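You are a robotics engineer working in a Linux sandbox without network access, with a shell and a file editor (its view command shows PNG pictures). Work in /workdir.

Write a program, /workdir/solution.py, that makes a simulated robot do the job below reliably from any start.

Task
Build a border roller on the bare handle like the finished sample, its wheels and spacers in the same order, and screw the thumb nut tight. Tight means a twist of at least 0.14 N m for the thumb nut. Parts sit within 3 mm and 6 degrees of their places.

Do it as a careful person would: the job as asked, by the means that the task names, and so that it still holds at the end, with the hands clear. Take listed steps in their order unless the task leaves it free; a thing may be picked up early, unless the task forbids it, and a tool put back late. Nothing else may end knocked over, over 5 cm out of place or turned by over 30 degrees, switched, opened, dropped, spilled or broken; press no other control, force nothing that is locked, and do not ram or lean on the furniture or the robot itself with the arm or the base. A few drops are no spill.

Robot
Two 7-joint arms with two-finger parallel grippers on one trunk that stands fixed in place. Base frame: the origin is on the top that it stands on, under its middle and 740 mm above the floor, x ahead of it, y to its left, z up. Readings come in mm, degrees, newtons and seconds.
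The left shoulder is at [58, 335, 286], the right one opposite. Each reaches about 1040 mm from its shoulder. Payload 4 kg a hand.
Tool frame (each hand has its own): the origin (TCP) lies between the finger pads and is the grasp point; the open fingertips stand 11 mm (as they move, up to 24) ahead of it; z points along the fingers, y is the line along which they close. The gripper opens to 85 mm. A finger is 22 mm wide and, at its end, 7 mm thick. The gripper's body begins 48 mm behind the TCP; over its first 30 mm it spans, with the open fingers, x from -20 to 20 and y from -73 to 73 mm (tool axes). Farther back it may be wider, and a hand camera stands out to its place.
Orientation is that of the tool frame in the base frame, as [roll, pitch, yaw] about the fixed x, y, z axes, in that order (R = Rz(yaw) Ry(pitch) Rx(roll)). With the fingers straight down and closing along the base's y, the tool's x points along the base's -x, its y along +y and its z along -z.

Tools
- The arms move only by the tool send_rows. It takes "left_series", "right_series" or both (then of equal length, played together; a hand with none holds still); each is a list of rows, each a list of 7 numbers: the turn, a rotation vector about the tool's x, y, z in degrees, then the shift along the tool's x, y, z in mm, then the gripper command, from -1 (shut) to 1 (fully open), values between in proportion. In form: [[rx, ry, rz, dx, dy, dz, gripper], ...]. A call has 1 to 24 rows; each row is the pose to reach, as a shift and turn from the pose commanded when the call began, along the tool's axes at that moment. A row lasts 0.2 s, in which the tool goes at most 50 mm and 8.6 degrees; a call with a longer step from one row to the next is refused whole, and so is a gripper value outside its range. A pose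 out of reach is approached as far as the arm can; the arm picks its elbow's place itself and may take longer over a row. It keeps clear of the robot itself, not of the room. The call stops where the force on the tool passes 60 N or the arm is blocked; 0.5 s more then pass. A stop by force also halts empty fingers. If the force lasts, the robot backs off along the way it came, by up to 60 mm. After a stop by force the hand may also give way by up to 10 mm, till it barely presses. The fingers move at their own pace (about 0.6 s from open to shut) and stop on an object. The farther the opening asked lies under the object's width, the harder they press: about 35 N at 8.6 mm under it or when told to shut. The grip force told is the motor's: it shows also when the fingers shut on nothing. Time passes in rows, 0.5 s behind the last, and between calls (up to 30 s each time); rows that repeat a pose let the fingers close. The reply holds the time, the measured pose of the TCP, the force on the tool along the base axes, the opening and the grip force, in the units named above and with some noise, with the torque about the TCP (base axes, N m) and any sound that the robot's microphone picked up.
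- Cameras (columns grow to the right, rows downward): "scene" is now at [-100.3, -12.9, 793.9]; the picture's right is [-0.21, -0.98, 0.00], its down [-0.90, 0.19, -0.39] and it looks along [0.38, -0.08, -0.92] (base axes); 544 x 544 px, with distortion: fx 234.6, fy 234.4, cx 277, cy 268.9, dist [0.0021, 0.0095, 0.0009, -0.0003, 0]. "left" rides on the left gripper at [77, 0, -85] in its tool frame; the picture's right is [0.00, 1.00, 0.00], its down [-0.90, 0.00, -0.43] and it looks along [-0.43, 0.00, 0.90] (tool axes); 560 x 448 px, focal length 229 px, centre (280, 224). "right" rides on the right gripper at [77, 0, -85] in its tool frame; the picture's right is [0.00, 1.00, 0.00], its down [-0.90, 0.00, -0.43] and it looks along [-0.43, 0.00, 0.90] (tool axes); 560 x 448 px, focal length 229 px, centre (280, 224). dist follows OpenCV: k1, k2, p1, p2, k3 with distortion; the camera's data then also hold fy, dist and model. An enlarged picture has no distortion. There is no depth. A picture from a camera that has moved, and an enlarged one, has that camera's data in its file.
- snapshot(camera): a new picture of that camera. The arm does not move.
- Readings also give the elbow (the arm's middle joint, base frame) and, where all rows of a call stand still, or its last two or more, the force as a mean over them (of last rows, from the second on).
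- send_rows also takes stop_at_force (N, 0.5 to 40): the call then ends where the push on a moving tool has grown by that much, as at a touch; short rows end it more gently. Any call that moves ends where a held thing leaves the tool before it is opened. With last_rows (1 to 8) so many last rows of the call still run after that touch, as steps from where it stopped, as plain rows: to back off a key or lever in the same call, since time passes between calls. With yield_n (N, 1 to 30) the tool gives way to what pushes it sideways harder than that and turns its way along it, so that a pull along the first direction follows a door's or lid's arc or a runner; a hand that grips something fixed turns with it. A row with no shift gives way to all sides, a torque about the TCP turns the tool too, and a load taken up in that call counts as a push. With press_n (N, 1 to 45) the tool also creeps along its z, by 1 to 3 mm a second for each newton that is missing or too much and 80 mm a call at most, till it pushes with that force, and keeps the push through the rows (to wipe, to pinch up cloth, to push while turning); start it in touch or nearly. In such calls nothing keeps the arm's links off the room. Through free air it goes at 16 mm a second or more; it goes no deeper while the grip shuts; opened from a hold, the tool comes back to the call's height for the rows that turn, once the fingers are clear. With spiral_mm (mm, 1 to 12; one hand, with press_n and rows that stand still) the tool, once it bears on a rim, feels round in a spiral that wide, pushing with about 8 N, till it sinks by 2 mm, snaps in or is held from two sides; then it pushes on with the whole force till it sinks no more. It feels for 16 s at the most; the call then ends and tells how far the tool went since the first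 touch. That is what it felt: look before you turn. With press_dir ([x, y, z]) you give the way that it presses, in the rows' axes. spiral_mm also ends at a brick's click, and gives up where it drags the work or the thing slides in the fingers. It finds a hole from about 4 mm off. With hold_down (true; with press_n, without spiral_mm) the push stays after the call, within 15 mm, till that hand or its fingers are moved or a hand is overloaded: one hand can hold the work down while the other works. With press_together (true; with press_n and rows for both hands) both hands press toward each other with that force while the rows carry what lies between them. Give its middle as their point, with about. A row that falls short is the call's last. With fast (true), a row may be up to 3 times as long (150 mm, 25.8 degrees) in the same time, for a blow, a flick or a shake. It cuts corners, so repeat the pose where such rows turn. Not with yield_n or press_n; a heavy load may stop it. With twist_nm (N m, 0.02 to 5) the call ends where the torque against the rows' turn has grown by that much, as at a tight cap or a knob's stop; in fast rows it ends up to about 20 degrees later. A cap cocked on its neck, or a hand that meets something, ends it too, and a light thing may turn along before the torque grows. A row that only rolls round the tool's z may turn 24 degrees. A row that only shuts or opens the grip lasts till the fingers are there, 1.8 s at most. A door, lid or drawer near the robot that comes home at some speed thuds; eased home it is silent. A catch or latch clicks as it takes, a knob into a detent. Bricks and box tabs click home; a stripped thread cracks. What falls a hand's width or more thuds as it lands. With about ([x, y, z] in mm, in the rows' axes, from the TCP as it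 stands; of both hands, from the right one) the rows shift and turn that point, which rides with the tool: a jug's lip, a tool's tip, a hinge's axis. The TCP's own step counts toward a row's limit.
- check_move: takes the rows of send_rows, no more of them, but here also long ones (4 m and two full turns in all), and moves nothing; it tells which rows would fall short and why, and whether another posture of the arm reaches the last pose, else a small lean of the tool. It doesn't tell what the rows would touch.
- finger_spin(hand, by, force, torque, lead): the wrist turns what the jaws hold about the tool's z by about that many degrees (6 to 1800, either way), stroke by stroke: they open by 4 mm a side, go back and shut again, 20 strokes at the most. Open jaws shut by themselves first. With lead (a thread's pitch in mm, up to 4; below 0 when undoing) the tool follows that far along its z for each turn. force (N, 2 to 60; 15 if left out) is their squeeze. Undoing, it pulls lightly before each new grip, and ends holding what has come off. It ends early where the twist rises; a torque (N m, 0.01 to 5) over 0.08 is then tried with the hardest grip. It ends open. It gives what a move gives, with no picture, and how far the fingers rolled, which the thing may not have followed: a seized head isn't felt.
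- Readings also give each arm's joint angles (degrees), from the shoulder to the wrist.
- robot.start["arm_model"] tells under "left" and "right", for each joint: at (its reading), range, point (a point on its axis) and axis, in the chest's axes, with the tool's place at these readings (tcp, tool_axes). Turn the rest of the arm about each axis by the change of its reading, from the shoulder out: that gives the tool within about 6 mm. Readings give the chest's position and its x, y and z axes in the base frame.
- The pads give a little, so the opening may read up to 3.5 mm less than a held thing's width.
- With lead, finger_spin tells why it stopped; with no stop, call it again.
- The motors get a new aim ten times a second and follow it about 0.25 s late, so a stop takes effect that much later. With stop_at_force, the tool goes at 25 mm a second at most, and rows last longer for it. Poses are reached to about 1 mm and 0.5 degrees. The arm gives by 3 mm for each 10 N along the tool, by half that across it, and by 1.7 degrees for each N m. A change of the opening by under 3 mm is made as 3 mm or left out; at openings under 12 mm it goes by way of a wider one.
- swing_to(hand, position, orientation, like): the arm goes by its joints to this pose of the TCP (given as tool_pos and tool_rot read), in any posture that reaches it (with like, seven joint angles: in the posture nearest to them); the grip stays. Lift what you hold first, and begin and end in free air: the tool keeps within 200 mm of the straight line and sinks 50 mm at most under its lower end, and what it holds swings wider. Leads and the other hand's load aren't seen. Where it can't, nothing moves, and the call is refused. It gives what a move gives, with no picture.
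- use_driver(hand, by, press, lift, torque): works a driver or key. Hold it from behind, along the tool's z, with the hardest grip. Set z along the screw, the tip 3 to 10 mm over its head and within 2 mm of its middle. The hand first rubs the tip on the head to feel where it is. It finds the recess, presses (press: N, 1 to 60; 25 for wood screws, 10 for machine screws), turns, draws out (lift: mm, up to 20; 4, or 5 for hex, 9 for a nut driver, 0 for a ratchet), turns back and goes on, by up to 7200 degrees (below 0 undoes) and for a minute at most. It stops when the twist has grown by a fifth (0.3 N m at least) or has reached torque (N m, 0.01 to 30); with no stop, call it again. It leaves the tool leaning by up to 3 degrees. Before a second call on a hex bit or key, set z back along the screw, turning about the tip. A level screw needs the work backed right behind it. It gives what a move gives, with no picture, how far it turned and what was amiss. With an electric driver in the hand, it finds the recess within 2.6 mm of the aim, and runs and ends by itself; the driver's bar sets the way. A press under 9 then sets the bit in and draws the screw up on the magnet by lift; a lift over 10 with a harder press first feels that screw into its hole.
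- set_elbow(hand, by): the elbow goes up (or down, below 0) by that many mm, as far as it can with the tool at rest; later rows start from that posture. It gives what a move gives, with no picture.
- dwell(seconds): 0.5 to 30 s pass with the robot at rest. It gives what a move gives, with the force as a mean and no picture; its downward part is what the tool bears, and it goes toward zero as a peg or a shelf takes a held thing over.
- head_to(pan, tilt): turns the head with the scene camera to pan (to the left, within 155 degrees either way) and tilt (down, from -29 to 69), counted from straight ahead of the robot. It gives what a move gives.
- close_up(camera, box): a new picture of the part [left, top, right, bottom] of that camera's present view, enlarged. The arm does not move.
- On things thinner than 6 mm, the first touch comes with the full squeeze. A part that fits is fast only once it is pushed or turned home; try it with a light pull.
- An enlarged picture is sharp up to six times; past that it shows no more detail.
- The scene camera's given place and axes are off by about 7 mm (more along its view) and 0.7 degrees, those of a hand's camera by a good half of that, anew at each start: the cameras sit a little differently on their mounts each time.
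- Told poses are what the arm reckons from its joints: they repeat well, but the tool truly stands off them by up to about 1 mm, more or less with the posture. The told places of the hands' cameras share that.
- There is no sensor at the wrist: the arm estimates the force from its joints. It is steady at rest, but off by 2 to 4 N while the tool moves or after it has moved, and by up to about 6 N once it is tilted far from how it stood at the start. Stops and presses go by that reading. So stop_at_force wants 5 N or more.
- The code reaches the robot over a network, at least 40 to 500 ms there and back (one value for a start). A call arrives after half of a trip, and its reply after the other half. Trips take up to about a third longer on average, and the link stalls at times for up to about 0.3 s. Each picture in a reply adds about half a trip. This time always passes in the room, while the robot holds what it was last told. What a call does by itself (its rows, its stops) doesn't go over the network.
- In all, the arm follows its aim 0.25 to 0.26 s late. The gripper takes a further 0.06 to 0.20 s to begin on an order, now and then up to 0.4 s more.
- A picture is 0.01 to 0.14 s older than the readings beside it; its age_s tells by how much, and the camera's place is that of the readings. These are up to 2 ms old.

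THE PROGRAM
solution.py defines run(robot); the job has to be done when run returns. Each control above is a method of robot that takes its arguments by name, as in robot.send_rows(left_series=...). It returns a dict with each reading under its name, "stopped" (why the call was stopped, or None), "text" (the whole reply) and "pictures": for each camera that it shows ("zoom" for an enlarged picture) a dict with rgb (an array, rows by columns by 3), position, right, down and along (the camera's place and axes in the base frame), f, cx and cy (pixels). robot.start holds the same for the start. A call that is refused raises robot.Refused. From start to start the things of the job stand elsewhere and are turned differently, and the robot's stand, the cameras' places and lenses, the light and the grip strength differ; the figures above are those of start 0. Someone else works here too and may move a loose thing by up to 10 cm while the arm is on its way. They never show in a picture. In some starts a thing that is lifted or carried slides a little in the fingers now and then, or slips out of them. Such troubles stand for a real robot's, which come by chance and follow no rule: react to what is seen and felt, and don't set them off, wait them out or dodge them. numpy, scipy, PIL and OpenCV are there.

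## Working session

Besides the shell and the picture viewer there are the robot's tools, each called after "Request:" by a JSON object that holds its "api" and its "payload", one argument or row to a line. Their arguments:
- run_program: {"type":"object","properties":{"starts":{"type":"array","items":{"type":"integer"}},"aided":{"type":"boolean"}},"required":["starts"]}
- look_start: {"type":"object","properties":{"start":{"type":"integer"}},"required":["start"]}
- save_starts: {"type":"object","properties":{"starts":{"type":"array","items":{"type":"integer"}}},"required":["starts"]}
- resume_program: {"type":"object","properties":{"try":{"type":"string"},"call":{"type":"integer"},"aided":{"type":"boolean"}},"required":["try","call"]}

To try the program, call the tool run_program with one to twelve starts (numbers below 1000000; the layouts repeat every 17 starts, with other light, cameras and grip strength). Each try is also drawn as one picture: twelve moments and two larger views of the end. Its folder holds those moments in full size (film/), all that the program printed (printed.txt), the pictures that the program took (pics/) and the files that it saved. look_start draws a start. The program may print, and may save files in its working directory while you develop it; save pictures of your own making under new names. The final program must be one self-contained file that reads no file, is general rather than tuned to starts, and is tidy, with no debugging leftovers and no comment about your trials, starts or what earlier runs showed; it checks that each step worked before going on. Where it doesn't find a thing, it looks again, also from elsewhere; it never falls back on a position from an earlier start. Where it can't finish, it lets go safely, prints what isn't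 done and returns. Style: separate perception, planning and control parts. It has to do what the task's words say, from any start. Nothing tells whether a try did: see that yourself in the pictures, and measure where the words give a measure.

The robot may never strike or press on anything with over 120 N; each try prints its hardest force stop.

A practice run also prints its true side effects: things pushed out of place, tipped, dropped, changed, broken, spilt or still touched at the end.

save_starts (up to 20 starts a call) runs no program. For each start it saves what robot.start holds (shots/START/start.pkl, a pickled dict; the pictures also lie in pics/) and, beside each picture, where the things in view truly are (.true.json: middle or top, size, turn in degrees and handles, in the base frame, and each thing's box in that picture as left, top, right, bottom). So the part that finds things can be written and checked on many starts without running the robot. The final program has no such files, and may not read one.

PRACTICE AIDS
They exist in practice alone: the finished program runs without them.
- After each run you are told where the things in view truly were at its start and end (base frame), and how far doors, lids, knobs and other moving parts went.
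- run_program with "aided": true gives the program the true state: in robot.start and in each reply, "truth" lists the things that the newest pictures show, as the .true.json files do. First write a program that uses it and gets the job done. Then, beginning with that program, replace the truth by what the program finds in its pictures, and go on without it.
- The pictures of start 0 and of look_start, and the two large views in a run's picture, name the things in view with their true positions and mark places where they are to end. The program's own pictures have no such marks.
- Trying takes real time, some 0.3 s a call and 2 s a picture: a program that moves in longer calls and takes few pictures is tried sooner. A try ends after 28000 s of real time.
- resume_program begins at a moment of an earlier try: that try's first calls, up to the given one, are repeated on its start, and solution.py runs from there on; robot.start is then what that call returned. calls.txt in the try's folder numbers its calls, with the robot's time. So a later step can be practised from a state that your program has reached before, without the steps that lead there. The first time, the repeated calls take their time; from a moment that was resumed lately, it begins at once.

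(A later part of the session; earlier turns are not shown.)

```bash
cd /workdir; ls; ls dev; wc -l src/*; cat dev/mk.sh; cat src/00_head.py src/10_geometry.py src/20_shapes.py src/22_parts.py
```

```text
dev
pics
runs
shots
solution.py
src
start0
base.py
d11.py
dbg.py
drop.py
drops.py
geo.py
kin.py
lefts0.png
lefts1.png
lefts2.png
lg.sh
lib.py
lst.py
m.png
m2.png
mk.sh
mont.py
mount2.pkl
q.py
scenes0.png
scenes1.png
scenes2.png
show.py
sub.py
t1.py
t10.py
t11.py
t12.py
t13.py
t14.py
t15.py
t16.py
t17.py
t2.py
t3.py
t4.py
t5.py
t6.py
t7.py
t8.py
t9.py
t_held.py
things1.pkl
tr.sh
x_small.py
x_sp.py
x_survey.py
x_tip.py
   11 src/00_head.py
  104 src/10_geometry.py
   93 src/20_shapes.py
  102 src/22_parts.py
  190 src/30_view.py
  244 src/32_things.py
   29 src/33_sample.py
   24 src/35_calib.py
  166 src/40_kinematics.py
  224 src/45_plans.py
  205 src/50_control.py
  517 src/60_job.py
 1909 total
#!/bin/bash
# mk.sh: debug build;  mk.sh final: clean build;  further files are appended to a debug build
cd /workdir
if [ "$1" = final ]; then cat src/*.py | grep -v '# DBG$' > solution.py
else cat src/*.py dev/dbg.py "$@" > solution.py; fi
python3 -c "import ast;ast.parse(open('solution.py').read())"
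import itertools
from contextlib import suppress
from dataclasses import dataclass
from functools import partial

import cv2
import numpy as np
from numpy.lib.stride_tricks import sliding_window_view
from scipy.optimize import least_squares
from scipy.spatial.transform import Rotation

# ----------------------------------------------------------------------------
# Geometry
# ----------------------------------------------------------------------------

UP = np.array([0.0, 0.0, 1.0])


def unit(v):
    v = np.asarray(v, float)
    return v / np.linalg.norm(v, axis=-1, keepdims=True)


def turn(axis, degrees):
    return Rotation.from_rotvec(unit(axis) * degrees, degrees=True).as_matrix()


def heading(degrees):
    a = np.radians(degrees)
    return np.array([np.cos(a), np.sin(a), 0.0])


def bearing(v):
    return float(np.degrees(np.arctan2(v[1], v[0])))


def wrap(degrees, period=360.0):
    return (degrees + period / 2) % period - period / 2


def angle_between(a, b):
    return float(np.degrees(np.arctan2(np.linalg.norm(np.cross(a, b)), np.dot(a, b))))


def shortest_turn(a, b):
    """The least rotation that takes direction a to direction b."""
    axis = np.cross(a, b)
    if np.linalg.norm(axis) < 1e-9:
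        return np.eye(3) if np.dot(a, b) > 0 else turn(np.cross(a, [0.6, 0.8, 0.0]), 180)
    return turn(axis, angle_between(a, b))


class Pose:
    """A rigid placement: position p and rotation matrix R."""

    def __init__(self, p=(0, 0, 0), R=None):
        self.p = np.array(p, float)
        self.R = np.eye(3) if R is None else np.array(R, float)

    def __matmul__(self, other):
        return Pose(self.p + self.R @ other.p, self.R @ other.R)

    def inverse(self):
        return Pose(-self.R.T @ self.p, self.R.T)

    def to_world(self, points):
        return np.asarray(points, float) @ self.R.T + self.p

    def to_local(self, points):
        return (np.asarray(points, float) - self.p) @ self.R

    def shifted(self, by):
        return Pose(self.p + by, self.R)

    def along(self, distance):
        return self.shifted(self.axis * distance)

    def spun(self, degrees):
        return Pose(self.p, self.R @ turn(UP, degrees))

    def turned(self, R, about):
        return Pose(about + R @ (self.p - about), R @ self.R)

    @property
    def axis(self):
        return self.R[:, 2]

    @property
    def tilt(self):
        return angle_between(self.axis, UP)

    @property
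    def yaw(self):
        return bearing(self.R[:, 0])

    def angle_to(self, other):
        return float(np.degrees(Rotation.from_matrix(self.R.T @ other.R).magnitude()))

    def toward(self, other, share):
        rotation = Rotation.from_matrix(other.R @ self.R.T).as_rotvec()
        return Pose(self.p + share * (other.p - self.p), Rotation.from_rotvec(share * rotation).as_matrix() @ self.R)

    def upright(self):
        return Pose(self.p, shortest_turn(self.axis, UP) @ self.R)


def straight_path(waypoints, step=45.0, turn_step=8.0):
    """Poses along straight lines through the waypoints, at most a step apart; the first is left out."""
    path = []
    for start, goal in zip(waypoints, waypoints[1:]):
        count = int(np.ceil(max(np.linalg.norm(goal.p - start.p) / step, start.angle_to(goal) / turn_step, 1)))
        path += [start.toward(goal, share) for share in np.arange(1, count + 1) / count]
    return path


# ----------------------------------------------------------------------------
# The parts
# ----------------------------------------------------------------------------

def polygon_norm(xy, sides):
    """Distance from the axis, measured so that a regular polygon is a circle."""
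    r = np.hypot(xy[..., 0], xy[..., 1])
    if not sides:
        return r
    step = 2 * np.pi / sides
    off = np.arctan2(xy[..., 1], xy[..., 0]) % step - step / 2
    return r * np.cos(off) / np.cos(step / 2)


class Shape:
    """The edges of a part in its own frame: z along the axis from the underside.

    rims:   (z, radius, sides, weight), a circle where sides is 0
    walls:  (z0, z1, radius, sides, weight), seen by their outline or corners
    lines:  (start, end, weight)
    solids: (z0, z1, radius, sides, bore, bore sides), which hide edges
    boxes:  (low corner, high corner), which hide edges too
    """

    def __init__(self, rims=(), walls=(), lines=(), solids=(), boxes=(), spacing=1.2):
        self.rims, self.walls, self.solids, self.boxes, self.spacing = rims, walls, solids, boxes, spacing
        self.round_walls = [w for w in walls if not w[3]]
        parts = [self._line(*line) for line in lines]
        for z, radius, sides, weight in rims:
            if sides:
                ring = self._corners(radius, sides)
                parts += [self._line(a + z * UP, b + z * UP, weight)
                          for a, b in zip(ring, np.roll(ring, -1, 0))]
            else:
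                ring = self._corners(radius, max(12, int(2 * np.pi * radius / spacing)))
                parts.append((ring + z * UP, np.cross(UP, ring) / radius, np.full(len(ring), weight)))
        for z0, z1, radius, sides, weight in walls:
            parts += [self._line(c + z0 * UP, c + z1 * UP, weight) for c in self._corners(radius, sides)]
        self.fixed = [tuple(np.concatenate(x) for x in zip(*parts))]

    @staticmethod
    def stacked(layers, above=-1.0):
        """One shape of several (shape, height) on one axis, with only the edges above a height."""
        rims = [(z + rim[0], *rim[1:]) for shape, z in layers for rim in shape.rims if z + rim[0] > above]
        walls = [(max(z + wall[0], above), z + wall[1], *wall[2:]) for shape, z in layers for wall in shape.walls
                 if z + wall[1] > above]
        solids = [(z + solid[0], z + solid[1], *solid[2:]) for shape, z in layers for solid in shape.solids]
        return Shape(rims=rims, walls=walls, solids=solids)

    @staticmethod
    def _corners(radius, count):
        a = np.arange(count) * 2 * np.pi / max(count, 1)
        return radius * np.stack([np.cos(a), np.sin(a), 0 * a], 1)

    def _line(self, a, b, weight):
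        a, b = np.array(a, float), np.array(b, float)
        count = max(2, int(np.linalg.norm(b - a) / self.spacing))
        t = (np.arange(count)[:, None] + 1.0) / (count + 1)
        return a + t * (b - a), np.tile(unit(b - a), (count, 1)), np.full(count, weight)

    def edges(self, eye, stride=1):
        """Points, tangents and weights of the edges that an eye at this place sees."""
        parts = list(self.fixed)
        reach = np.hypot(eye[0], eye[1])
        for z0, z1, radius, _, weight in self.round_walls:
            if reach > 1.3 * radius:
                for side in (-1, 1):
                    c = radius * heading(bearing(eye) + side * np.degrees(np.arccos(radius / reach)))
                    parts.append(self._line(c + z0 * UP, c + z1 * UP, weight))
        points, tangents, weights = (np.concatenate(x)[::stride] for x in zip(*parts))
        seen = ~self.hides(points, eye)
        return points[seen], tangents[seen], weights[seen]

    def hides(self, points, eye, skin=0.12):
        """Which points lie behind this shape."""
        rays = unit(eye - points)
        rays[np.abs(rays) < 1e-6] = 1e-6
        hidden = np.zeros(len(points), bool)
        for z0, z1, radius, sides, bore, bore_sides in self.solids:
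            t = np.sort((np.array([z0 + skin, z1 - skin]) - points[:, 2:]) / rays[:, 2:], 1)
            nearest = -(points[:, :2] * rays[:, :2]).sum(1) / (rays[:, :2] ** 2).sum(1)
            low, high = np.maximum(t[:, :1], 0), t[:, 1:]
            across = (radius + bore) / 2 / np.hypot(rays[:, :1], rays[:, 1:2])
            steps = np.hstack([low, high, nearest[:, None] + across * [-1, 0, 1], low + [0.5, 1.5, 4, 8, 14]])
            xy = points[:, None, :2] + np.clip(steps, low, high)[..., None] * rays[:, None, :2]
            inside = (polygon_norm(xy, sides) < radius - skin) & (polygon_norm(xy, bore_sides) > bore + skin)
            hidden |= inside.any(1) & (high > low)[:, 0]
        for low, high in self.boxes:
            t = np.sort(np.stack([(np.add(low, skin) - points) / rays, (np.subtract(high, skin) - points) / rays]), 0)
            hidden |= np.maximum(t[0].max(1), 0) < t[1].min(1)
        return hidden


def outline_of(corners, weight):
    return [(a, b, weight) for a, b in zip(corners, np.roll(corners, -1, 0))]


def rectangle(low, high, z, weight):
    return outline_of([(low[0], low[1], z), (high[0], low[1], z), (high[0], high[1], z), (low[0], high[1], z)], weight)


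def keyed_ring(radius, height, underside):
    """A chamfered ring with a chamfered six-sided bore."""
    return Shape(
        rims=[(height, radius - 0.6, 0, 0.5), (height - 0.6, radius, 0, 1.0), (0.6, radius, 0, underside),
              (height, 10.8, 6, 1.5), (height - 1.2, 9.55, 6, 1.5), (1.2, 9.55, 6, 0.7)],
        solids=[(0.6, height - 0.6, radius, 0, 10.6, 6), (1.2, height - 1.2, 12, 0, 9.55, 6),
                (0, height, radius - 0.6, 0, 10.8, 6)])


@dataclass(frozen=True, eq=False)
class Kind:
    """A sort of thing. Its frame has z along its axis, from its underside."""
    name: str
    shape: Shape
    drums: tuple               # its bulk, as cylinders (z0, z1, radius)
    rim: tuple                 # the circle by which it is spotted: (z, radius)
    face: tuple = None         # a circle that shows its colour: (z, radius)
    period: float = 1          # the turn after which it looks the same
    width: float = 0           # between the fingers
    flats: bool = False        # the fingers have to meet its flats
    has_grip: bool = False     # a wooden grip runs along its x
    least_fit: float = 0.52    # the share of its edges that a picture has to show

    @property
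    def height(self):
        return max(z1 for _, z1, _ in self.drums)


BOARD_TOP = 8.0
BOARD_HALF = np.array([330.0, 105.0])
GRIP_BOX = (np.array([50.0, -15.0, 0.0]), np.array([150.0, 15.0, 20.0]))
TANG_BOX = (np.array([12.0, -11.0, 0.0]), np.array([50.0, 11.0, 5.0]))
AXLE_TIP = 92.0
CORE_SEAT = 8.6
CORE_LENGTH = 64.6
CORE_TOP = CORE_SEAT + CORE_LENGTH
FLANGE = 4.0

BOARD = Shape(lines=rectangle(-BOARD_HALF, BOARD_HALF, BOARD_TOP, 1.0) + rectangle(-BOARD_HALF, BOARD_HALF, 0, 0.5),
              boxes=[((*-BOARD_HALF, 0), (*BOARD_HALF, BOARD_TOP))], spacing=4.0)
FINGER = Shape(lines=[((0, 0, 0), (0, 0, -38), 1.0)], boxes=[((-12, -4, -60), (12, 4, 0))])
AXLE = Shape(rims=[(3.8, 21.9, 0, 1.0), (8.3, 8.9, 0, 0.5), (81.8, 4, 0, 1.0), (AXLE_TIP - 1, 3, 0, 1.5), (AXLE_TIP, 2, 0, 2.0)],
             walls=[(9, 81.8, 4, 0, 0.4), (83, AXLE_TIP - 1, 3, 0, 1.5)],
             solids=[(0, 8.3, 8.9, 0, -1, 0), (8, 81.8, 4, 0, -1, 0), (81, AXLE_TIP - 1, 3, 0, -1, 0)])

WHEEL = Kind('wheel', keyed_ring(26.0, 14.0, 0.15), ((0, 14, 27.2),), rim=(14, 26), face=(14, 21), period=60, width=53)
SPACER = Kind('spacer', keyed_ring(16.95, 9.0, 0.6), ((0, 9, 17),), rim=(9, 17), face=(9, 13.8), period=60, width=34)
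COLLAR = Kind('end collar',
              Shape(rims=[(9, 17.95, 0, 1.0), (9, 4.35, 0, 2.0), (0, 17.95, 0, 0.6)], solids=[(0, 9, 17.95, 0, 4.35, 0)]),
              ((0, 9, 18),), rim=(9, 18), face=(9, 11), width=36, least_fit=0.62)
NUT = Kind('thumb nut',
           Shape(rims=[(14, 15, 12, 1.0), (14, 3.25, 0, 2.0), (4, 15, 12, 0.6)], solids=[(4, 14, 15, 12, 3.25, 0)]),
           ((0, 14, 15),), rim=(14, 15), face=(14, 9), period=30, width=29, flats=True, least_fit=0.6)
CORE = Kind('core',
            Shape(rims=[(CORE_LENGTH, 9.25, 6, 1.5), (CORE_LENGTH, 4.35, 0, 1.5), (FLANGE, 18, 0, 1.0), (0, 18, 0, 0.6),
                        (0, 4.35, 0, 1.0), (FLANGE, 9.25, 6, 0.3)],
                  walls=[(FLANGE, CORE_LENGTH, 9.25, 6, 0.3)],
                  solids=[(0, FLANGE, 18, 0, 4.35, 0), (3, CORE_LENGTH, 9.25, 6, 4.35, 0)]),
            ((0, FLANGE, 18), (0, CORE_LENGTH, 9.3)), rim=(FLANGE, 18), face=(CORE_LENGTH, 6.3), period=60, width=16,
            flats=True, least_fit=0.6)
SAMPLE = Kind('sample',
              Shape(rims=[(97, 15, 12, 1.5), (97, 3.25, 0, 2.0), (87, 15, 12, 0.5), (82.4, 17.95, 0, 0.7),
                          (73.4, 17.95, 0, 0.7), (72.4, 26, 0, 0.4)],
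                    solids=[(87, 97, 15, 12, 3.25, 0), (73.4, 82.4, 17.95, 0, -1, 0)]),
              ((0, 73, 27.2), (0, 97, 18)), rim=(97, 15), face=(97, 9), period=30, has_grip=True)
PARTS = (CORE, WHEEL, SPACER, COLLAR, NUT)
KEYED = (WHEEL, SPACER)


def on_its_side(kind, yaw):
    """The axes of a part that lies with its top toward yaw; the core's top end drops to the ground."""
    return turn(UP, yaw) @ turn((0, 1, 0), 98 if kind is CORE else 90)


def seats(kinds):
    """The height above the handle's underside at which each of these parts sits, when stacked in turn."""
    heights, z = [], CORE_SEAT
    for kind in kinds:
        z = {COLLAR: CORE_TOP, NUT: SAMPLE.height - NUT.height}.get(kind, z)
        heights.append(z)
        z += FLANGE if kind is CORE else kind.height + 0.1
    return heights


def roller(kinds, above=-1.0, gap=0.0):
    """The handle with these parts on it, the last a gap over its seat; its shape has the edges above a height."""
    layers = [(kind, z + gap * (i == len(kinds) - 1)) for i, (kind, z) in enumerate(zip(kinds, seats(kinds)))]
    drums = [(0, CORE_SEAT, 22), (0, AXLE_TIP, 4)] + [(z + z0, z + z1, r) for kind, z in layers for z0, z1, r in kind.drums]
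    drums += [(CORE_TOP, AXLE_TIP + NUT.height, 15)] * (COLLAR in kinds)    # the nut may be on
    rim = max([(3.8, 22)] + [(z + kind.rim[0], kind.rim[1]) for kind, z in layers if kind is WHEEL])
    shape = Shape.stacked([(AXLE, 0)] + [(kind.shape, z) for kind, z in layers], above)
    return Kind('handle', shape, tuple(drums), rim, period=60 if kinds else 1, width=30, has_grip=True, least_fit=0.38)
```

```bash
cd /workdir; cat src/30_view.py src/32_things.py
```

```text
# ----------------------------------------------------------------------------
# Perception: pictures and edge fitting
# ----------------------------------------------------------------------------

EDGE_BINS = 8


def directed_edges(image, faint=0.004, spread=2):
    """For each edge direction, how clearly such an edge lies near each pixel (0 to 1)."""
    image = cv2.GaussianBlur(image, (0, 0), 0.7)
    gx, gy = cv2.Scharr(image, -1, 1, 0) / 32, cv2.Scharr(image, -1, 0, 1) / 32
    xx, yy, xy = (gx * gx).sum(2), (gy * gy).sum(2), (gx * gy).sum(2)
    power, direction = np.hypot(xx - yy, 2 * xy), 0.5 * np.arctan2(2 * xy, xx - yy)
    ridge = (power / (cv2.dilate(power, np.ones((3, 3))) + 1e-9)) ** 2
    strength = ridge * power / (power + max(6 * float(np.median(power)), faint))
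    maps = [strength * np.cos(direction - k * np.pi / EDGE_BINS) ** 8 for k in range(EDGE_BINS)]
    return np.stack([cv2.GaussianBlur(cv2.dilate(m, np.ones((spread, spread))), (0, 0), 0.8) for m in maps])


class View:
    """A picture with its camera; mount is the correction to the camera's told pose."""

    def __init__(self, picture, mount=Pose()):
        axes = np.stack([picture['right'], picture['down'], picture['along']], 1)
        self.told = Pose(picture['position'], Rotation.from_matrix(axes).as_matrix())
        self.camera = self.told @ mount
        self.f = float(picture['f'])
        self.centre = np.array([picture['cx'], picture['cy']], float) - 0.5
        self.image = np.asarray(picture['rgb'], np.float32)
        self.size = np.array(self.image.shape[1::-1])
        self.blockers = []    # (shape, pose) of what is known to stand in the way
        self.board = None     # the parts board's pose, once it is known
        self._smooth, self._edges = {}, {}

    def project(self, points):
        c = self.camera.to_local(points)
        return self.centre + self.f * c[..., :2] / np.maximum(c[..., 2:], 1.0)

    def point_at(self, pixel, height):
        """The point at this height that a pixel shows."""
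        ray = self.camera.R @ np.append((pixel - self.centre) / self.f, 1)
        return self.camera.p + ray * (height - self.camera.p[2]) / min(ray[2], -0.01)

    def scale(self, point):
        """Pixels for a millimetre at this point."""
        return self.f / max(self.camera.to_local(point)[2], 1.0)

    def contains(self, pixels, margin=2):
        return ((pixels > margin) & (pixels < self.size - 1 - margin)).all(-1)

    def smooth(self, sigma):
        sigma = round(max(sigma, 0.6), 1)
        if sigma not in self._smooth:
            self._smooth[sigma] = cv2.GaussianBlur(np.sqrt(self.image + 12), (0, 0), sigma)
        return self._smooth[sigma]

    def edge_maps(self, zoom):
        if zoom not in self._edges:
            small = cv2.resize(self.smooth(0.6), None, fx=zoom, fy=zoom, interpolation=cv2.INTER_AREA)
            self._edges[zoom] = directed_edges(small)
        return self._edges[zoom]

    def from_above(self, centre, reach, cell=1.0):
        """The level plane round a point as it would look from far above, at cell mm a pixel."""
        size, distance = int(2 * reach / cell), 1e5
        above = View({'position': centre + distance * UP, 'right': (1, 0, 0), 'down': (0, -1, 0), 'along': -UP,
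                      'f': distance / cell, 'cx': size / 2, 'cy': size / 2, 'rgb': np.zeros((size, size, 3))})
        y, x = (np.mgrid[:size, :size] - above.centre[0]) * cell
        pixels = self.project(centre + np.stack([x, -y, 0 * x], -1)).astype(np.float32)
        image = cv2.GaussianBlur(self.image, (0, 0), 0.4 * cell * self.scale(centre))
        above.image = cv2.remap(image, pixels, None, cv2.INTER_LINEAR, borderMode=cv2.BORDER_REPLICATE)
        return above

    def colours(self, points):
        """The picture's colours at these points, as far as it shows them."""
        u = self.project(points)
        u = np.round(u[self.contains(u) & ~self.blocked(points)]).astype(int)
        return self.image[u[:, 1], u[:, 0]]

    def blocked(self, points):
        hidden = np.zeros(len(points), bool)
        for shape, pose in self.blockers:
            hidden |= shape.hides(pose.to_local(points), pose.to_local(self.camera.p))
        return hidden

    def outline(self, shape, pose, stride=1):
        """A shape's visible edge points (its frame), with their tangents and weights."""
        points, tangents, weights = shape.edges(pose.to_local(self.camera.p), stride)
        seen = ~self.blocked(pose.to_world(points))
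        return points[seen], tangents[seen], weights[seen]

    def normals(self, world, tangents):
        u = self.project(world)
        t = unit(self.project(world + 0.05 * tangents) - u + 1e-9)
        return u, np.stack([-t[:, 1], t[:, 0]], 1)


def match(view, shape, guesses, reach, cell=0.5, keep=3, stride=2):
    """Slides each guessed pose up to reach (mm) across the picture; the best (score, pose)."""
    scale = view.scale(guesses[0].p)
    zoom = min(1.0, 2 ** (round(2 * np.log2(1 / (cell * scale))) / 2))
    n = int(np.ceil(reach * scale * zoom))
    maps = np.pad(view.edge_maps(zoom), ((0, 0), (2 * n + 1,) * 2, (2 * n + 1,) * 2), constant_values=0.15)
    windows = sliding_window_view(maps, (2 * n + 1, 2 * n + 1), axis=(1, 2))
    found = []
    for pose in guesses:
        points, tangents, weights = view.outline(shape, pose, stride)
        if len(points) < 6:
            continue
        u, normals = view.normals(pose.to_world(points), tangents @ pose.R.T)
        u = np.clip(np.round((u + 0.5) * zoom).astype(int) + n + 1, 0, np.array(windows.shape[2:0:-1]) - 1)
        bins = np.round(np.arctan2(normals[:, 1], normals[:, 0]) * EDGE_BINS / np.pi).astype(int) % EDGE_BINS
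        total = np.einsum('i,ijk->jk', weights.astype(np.float32), windows[bins, u[:, 1], u[:, 0]])
        y, x = np.unravel_index(np.argmax(total), total.shape)
        middle = pose.to_world(weights @ points / weights.sum())
        moved = view.point_at(view.project(middle) + (np.array([x, y]) - n) / zoom, middle[2])
        found.append((float(total[y, x] / weights.sum()), pose.shifted(moved - middle)))
    return sorted(found, key=lambda item: -item[0])[:keep]


def nearest_edges(view, pixels, normals, window, scale):
    """For each point, the offset (mm) along its normal to the best edge, and that edge's clearness."""
    blur = max(0.6, 0.2 * window * scale)
    step = max(0.5, blur / 2)
    count = int(np.ceil((2.5 * window * scale + 1) / step)) + 2
    offsets = np.arange(-count, count + 1) * step
    spread = max(1.0, 0.25 * scale)
    along = np.stack([normals[:, 1], -normals[:, 0]], 1)[:, None] * spread
    grid = pixels[:, None] + offsets[None, :, None] * normals[:, None]
    strips = [cv2.remap(view.smooth(blur), (grid + k * along).astype(np.float32), None, cv2.INTER_LINEAR,
                        borderMode=cv2.BORDER_REPLICATE) for k in (-1.5, -0.5, 0.5, 1.5)]
    profile = sum(strips) / 4
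    slope = np.linalg.norm(profile[:, 2:] - profile[:, :-2], axis=2) / (2 * step)
    askew = np.linalg.norm(strips[3] - strips[0], axis=2)[:, 2:-2] / (3 * spread)
    before, here, after = slope[:, :-2], slope[:, 1:-1], slope[:, 2:]
    peak = (here >= before) & (here > after)
    place = offsets[2:-2] + step * 0.5 * (before - after) / np.minimum(before - 2 * here + after, -1e-6)
    place = np.where(peak, place, 0) / scale
    clear = peak * here ** 2 / (here ** 2 + 4 * askew ** 2 + (0.14 / blur) ** 2)
    pick = np.argmax(clear * here ** 0.25 * np.exp(-0.5 * (place / window) ** 2), 1)
    rows = np.arange(len(pick))
    return place[rows, pick], clear[rows, pick]


def edge_pulls(view, outline, pose, window):
    """How a view's edges pull at a pose: the normal equations, and the weight that agrees and that is in view."""
    points, tangents, weights = outline
    world = pose.to_world(points)
    pixels, normals = view.normals(world, tangents @ pose.R.T)
    inside = view.contains(pixels)
    if inside.sum() < 8:
        return np.zeros((6, 6)), np.zeros(6), 0.0, 0.0
    world, pixels, normals, weights = world[inside], pixels[inside], normals[inside], weights[inside]
    scale = view.scale(world.mean(0))
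    window = max(window, 1.6 / scale)
    offset, clear = nearest_edges(view, pixels, normals, window, scale)
    agree = weights * clear * np.exp(-0.5 * (offset / (0.7 * window)) ** 2)
    c = view.camera.to_local(world)
    pull = np.column_stack([normals, -(normals * c[:, :2]).sum(1) / c[:, 2]]) @ view.camera.R.T
    J = np.hstack([pull, np.cross(world - pose.p, pull)])
    w = agree * 0.15 / window ** 2
    return (J.T * w) @ J, J.T @ (w * offset), agree.sum(), weights.sum()


def refine(views, shape, pose, windows=(1.2, 0.8, 0.4, 0.2), slack=(5.0, 5.0, 10.0), prior=None):
    """Fits a pose to the pictures' edges. Returns the share of edges that agree, and the pose.

    slack tells how far the prior pose may be off: sideways, in height (mm) and in tilt (degrees).
    """
    prior = prior or pose
    stiffness = 1 / np.array([slack[0], slack[0], slack[1], *np.radians([slack[2], slack[2], 20])]) ** 2
    score = 0.0
    for window in windows:
        outlines = [view.outline(shape, pose) for view in views]
        whole = max(outline[2].sum() for outline in outlines)
        for _ in range(3):
            A, b, agreeing, shown = map(sum, zip(*[edge_pulls(*pair, pose, window) for pair in zip(views, outlines)]))
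            score = float(agreeing / max(shown, 0.7 * whole, 1.0))
            away = np.append(prior.p - pose.p, np.cross(pose.axis, prior.axis))
            step = np.linalg.solve(A + np.diag(stiffness), b + stiffness * away)
            pose = Pose(pose.p + step[:3], Rotation.from_rotvec(step[3:]).as_matrix() @ pose.R)
    return score, pose


def best_fit(view, shape, guesses, reach, cell=0.5, keep=3, **options):
    """The best (score, pose) that the guesses lead to."""
    fits = [refine([view], shape, pose, **options) for _, pose in match(view, shape, guesses, reach, cell, keep)]
    return max(fits, key=lambda fit: fit[0], default=(0.0, guesses[0]))


# ----------------------------------------------------------------------------
# Perception: finding things
# ----------------------------------------------------------------------------

@dataclass(eq=False)
class Thing:
    kind: Kind
    pose: Pose
    score: float = 1.0
    colour: np.ndarray = None

    @property
    def middle(self):
        return self.pose.along(self.kind.height / 2).p


def ring(z, radius, count=24):
    return np.array([radius * heading(a) + z * UP for a in np.linspace(0, 360, count, endpoint=False)])


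def chroma(colour):
    return np.ptp(colour, axis=-1) / (np.max(colour, axis=-1) + 1.0)


def hue(colour):
    """In degrees from red."""
    r, g, b = np.moveaxis(colour, -1, 0)
    return np.degrees(np.arctan2(np.sqrt(3) * (g - b), 2 * r - g - b))


def face_colour(view, kind, pose):
    if kind.face is None:
        return None
    colours = view.colours(pose.to_world(ring(*kind.face)))
    return np.median(colours, 0) if len(colours) > 6 else None


def colour_suits(kind, colour):
    if colour is None:
        return kind.face is None
    if kind is WHEEL:
        return chroma(colour) > 0.2
    if kind in (NUT, SAMPLE):
        return chroma(colour) > 0.15 and abs(hue(colour) - 50) < 30
    if kind is SPACER:
        return colour.max() < 135 and np.ptp(colour) < 35
    return chroma(colour) < 0.4 and colour.max() > 50


def round_spots(view, height, radii, least=0.27, most=12):
    """Places on a level plane round which the picture shows a rim, the clearest first."""
    above = view.from_above(view.point_at(view.size / 2, height), 260)
    maps = directed_edges(above.smooth(0.6), faint=0.025, spread=3)
    directions = range(4 * EDGE_BINS)
    rims = [sum(np.roll(maps[round(k / 2) % EDGE_BINS], np.round(-r * heading(k * 90 / EDGE_BINS)[:2]).astype(int), (1, 0))
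                for k in directions) / len(directions) for r in radii]
    clear = cv2.GaussianBlur(np.max(rims, 0), (0, 0), 1)
    peaks = np.argwhere((clear == cv2.dilate(clear, np.ones((21, 21)))) & (clear > least))
    spots = [above.point_at(peak[::-1], height) for peak in sorted(peaks, key=lambda peak: -clear[tuple(peak)])]
    return [spot for spot in spots if view.contains(view.project(spot), 12 * view.scale(spot))][:most]


def floors(board, kind, point):
    """The heights on which a thing could lie flat at this point."""
    if board is None:
        return [0.0, BOARD_TOP]
    inside = (BOARD_HALF - np.abs(board.to_local(point)[:2])).min()
    return [0.0] * bool(inside < 0) + [BOARD_TOP] * bool(inside > (-70 if kind.has_grip else -8))


def settled(view, kind, score, pose):
    """The same fit lying flat on the board or the table, if the picture agrees with that."""
    if pose.tilt > 25 or pose.p[2] > 2.5 * BOARD_TOP:
        return score, pose
    height = kind.rim[0]
    rim, level = view.project(pose.along(height).p), pose.upright().R
    fits = [refine([view], kind.shape, Pose(view.point_at(rim, floor + height), level).along(-height), slack=(5, 0.1, 0.1))
            for floor in floors(view.board, kind, pose.p)]
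    flat_score, flat = max(fits, key=lambda fit: fit[0])
    doubt = 0.03 + 0.3 / view.scale(pose.p) ** 2
    return max(score, flat_score), flat if flat_score > score - doubt else pose


def rough_fits(view, kind, guesses, reach):
    halves = (0, kind.period / 2) if kind.period > 1 else (0,)
    return match(view, kind.shape, [pose.spun(a) for pose in guesses for a in halves], reach, cell=1.0, keep=3)


def confirm(view, kind, rough):
    """The thing that the rough fits lead to, if it holds up; else None."""
    fits = [best_fit(view, kind.shape, [pose.spun(a) for a in np.arange(0, kind.period, 6)], 2.0, keep=1)
            for score, pose in rough if score > max(0.9 * rough[0][0], 0.25)]
    if not fits:
        return None
    score, pose = settled(view, kind, *max(fits, key=lambda fit: fit[0] - fit[1].tilt / 600))
    colour = face_colour(view, kind, pose)
    return Thing(kind, pose, score, colour) if score > kind.least_fit and colour_suits(kind, colour) else None


def locate(view, kind, guesses, reach):
    """The thing of this kind that the picture shows within reach (mm) of a guessed pose, or None."""
    return confirm(view, kind, rough_fits(view, kind, guesses, reach))


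def resting_guesses(kind, centre):
    """Poses in which a thing could rest with the middle of its rim at this point: flat, or on an edge."""
    tilts = (4,) if kind.has_grip else (7, 14) if kind is CORE else (15, 30)
    attitudes = [np.eye(3)] + [turn(heading(a), tilt) for tilt in tilts for a in range(0, 360, 45)]
    return [Pose(centre, R).along(-kind.rim[0]) for R in attitudes]


def locate_again(view, thing, reach):
    """A known thing as the picture shows it now, or None."""
    kind, pose = thing.kind, thing.pose
    if pose.tilt < 45:
        guesses = [pose, *resting_guesses(kind, pose.along(kind.rim[0]).p)]
    else:
        guesses = [pose.turned(turn(UP, a), thing.middle) for a in range(-21, 22, 3)]
    seen = locate(view, kind, guesses, reach)
    return gripped([view], seen) if kind.has_grip else seen


def brownness(view, points):
    u = view.project(points)
    inside = view.contains(u)
    u = np.round(np.where(inside[..., None], u, 0)).astype(int)
    colours = view.image[u[..., 1], u[..., 0]]
    return inside * np.where((abs(hue(colours) - 14) < 14) & (chroma(colours) > 0.25), 1.0, -1.0)


def gripped(views, thing):
    """A roller with its x turned along its brown grip; None if there is no such grip."""
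    if thing is None:
        return None
    low, high = GRIP_BOX
    points = np.array(list(itertools.product(np.linspace(low[0] + 3, high[0] - 3, 16),
                                             np.linspace(low[1] + 3, high[1] - 3, 9), (4, high[2] - 3))))
    world = np.array([thing.pose.spun(a).to_world(points) for a in range(360)])
    share = sum(brownness(view, world).mean(1) for view in views)
    if share.max() < 0.2:
        return None
    offsets = np.arange(-12, 13)
    weights = np.maximum(share[(share.argmax() + offsets) % 360] - 0.6 * share.max(), 0)
    return Thing(thing.kind, thing.pose.spun(share.argmax() + weights @ offsets / weights.sum()), thing.score)


def find_board(view):
    """The parts board in a picture from the head, with its x pointing to the left, or None."""
    ahead = np.array([350.0, 0.0, BOARD_TOP])
    above = view.from_above(ahead, 600, cell=2.5)
    guesses = [Pose(ahead - BOARD_TOP * UP).spun(a) for a in np.arange(0, 180, 1.5)]
    score, pose = best_fit(above, BOARD, guesses, 220, cell=5, windows=(8, 4), slack=(20, 0.1, 0.1))
    return pose if score > 0.35 else None


def covers(view, thing, spot):
    """Whether a known thing accounts for what the picture shows at this spot."""
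    for z0, z1, radius in thing.kind.drums:
        for z in np.linspace(z0, z1, 6):
            centre = thing.pose.along(z).p
            if np.linalg.norm(view.point_at(view.project(spot), centre[2]) - centre) < radius + 3:
                return True
    low, high = GRIP_BOX
    x, y, _ = thing.pose.to_local(view.point_at(view.project(spot), thing.pose.p[2] + high[2]))
    return thing.kind.has_grip and 0 < x < high[0] and low[1] < y < high[1]


def best_of(things):
    return max(filter(None, things), key=lambda thing: thing.score - thing.kind.least_fit, default=None)


def find_roller(views, kind, known=()):
    """The handle or the sample, apart from the known things; or None."""
    found = []
    for view in views:
        for spot in round_spots(view, BOARD_TOP - 2 + kind.rim[0], (kind.rim[1],), least=0.3, most=4):
            if not any(covers(view, thing, spot) for thing in known):
                found.append(gripped(views, locate(view, kind, resting_guesses(kind, spot), 5)))
    return best_of(found)


def identify(view, spot):
    """The part whose rim the picture shows at this spot, or None."""
    rough = {}
    for kind in PARTS:
        centre = view.point_at(view.project(spot), BOARD_TOP - 3 + kind.rim[0])
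        rough[kind] = rough_fits(view, kind, resting_guesses(kind, centre), 5)
    best = max(fits[0][0] for fits in rough.values() if fits)
    return best_of(confirm(view, kind, fits) for kind, fits in rough.items() if fits and fits[0][0] > max(0.7 * best, 0.33))


def find_parts(views, known):
    """The parts that lie in the pictures, apart from the known things."""
    found = []
    for view in views:
        for spot in round_spots(view, BOARD_TOP + 7, (14, 16, 18, 21, 24, 26)):
            if not any(covers(view, thing, spot) for thing in known + found):
                found += filter(None, [identify(view, spot)])
    return found


def find_lying_core(view, known):
    """The core on its side, apart from the known things; or None."""
    pixels = itertools.product(*[np.linspace(0, size, 9)[1::2] for size in view.size])
    spots = [view.point_at(np.array(pixel), 17) for pixel in pixels]
    reach = 0.7 * np.linalg.norm(spots[5] - spots[9])
    attitudes = [on_its_side(CORE, yaw) for yaw in range(0, 360, 6)]
    rough = [match(view, CORE.shape, [Pose(spot, R).along(-20) for R in attitudes], reach, cell=2.0, keep=1, stride=4)
             for spot in spots]
    rough = [fit for fit in sum(rough, []) if not any(covers(view, thing, fit[1].along(20).p) for thing in known)]
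    found = [locate(view, CORE, [pose.turned(turn(UP, a), pose.along(20).p) for a in range(-9, 10, 3)], 6)
             for _, pose in sorted(rough, key=lambda fit: -fit[0])[:4]]
    return best_of(core for core in found if core and core.score > 0.72)


def locate_spindle(view, pose, fitted, extra=None):
    """The pose of the axle's foot, turned like the core; or None. An extra part may be over the fitted ones."""
    tops = [roller(fitted, above=60 if fitted else -1)]
    if extra:
        caught = (CORE_TOP - seats([*fitted, extra])[-1],) if extra in KEYED else (2, 4, 6) if extra is NUT else ()
        tops += [roller([*fitted, extra], above=60, gap=gap) for gap in (0, *caught)]
    fits = [best_fit(view, top.shape, [pose.spun(a) for a in np.arange(0, top.period, 5)], 10, slack=(5, 0.2, 0.5)) for top in tops]
    score, seen = max(fits, key=lambda fit: fit[0])
    log('spindle', [round(f[0], 2) for f in fits], seen.along(85).p, round(seen.tilt, 2), round(wrap(seen.yaw, 60), 1))  # DBG
    return seen.along(85).upright().along(-85) if score > 0.32 else None


def locate_on_axle(view, kind, seat, room):
    """A part on the axle, on its seat or up to room (mm) above that; or None."""
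    guesses = [seat.along(z).spun(a) for z in np.arange(0, room, 1.5) for a in np.arange(0, kind.period, 10)]
    score, pose = best_fit(view, kind.shape, guesses, 0.8, keep=4, slack=(0.4, 3, 2))
    colour = face_colour(view, kind, pose)
    return Thing(kind, pose, score, colour) if score > kind.least_fit and colour_suits(kind, colour) else None


def locate_held(view, kind, pose):
    """The true pose of a part that should be at about this pose between the fingers: (score, pose)."""
    pivot = pose.along(kind.height - 5).p
    guesses = [pose.turned(turn(view.camera.R[:, 0], a), pivot).along(-z) for a in range(-28, 29, 4) for z in range(-6, 13, 3)]
    likely = [pose] + [guess for _, guess in match(view, kind.shape, guesses, 8, cell=0.7, keep=5)]
    fits = [best_fit(view, kind.shape, [guess.spun(a) for a in np.arange(0, kind.period, 6)], 2.0, keep=1) for guess in likely]
    return max(fits, key=lambda fit: fit[0])
```

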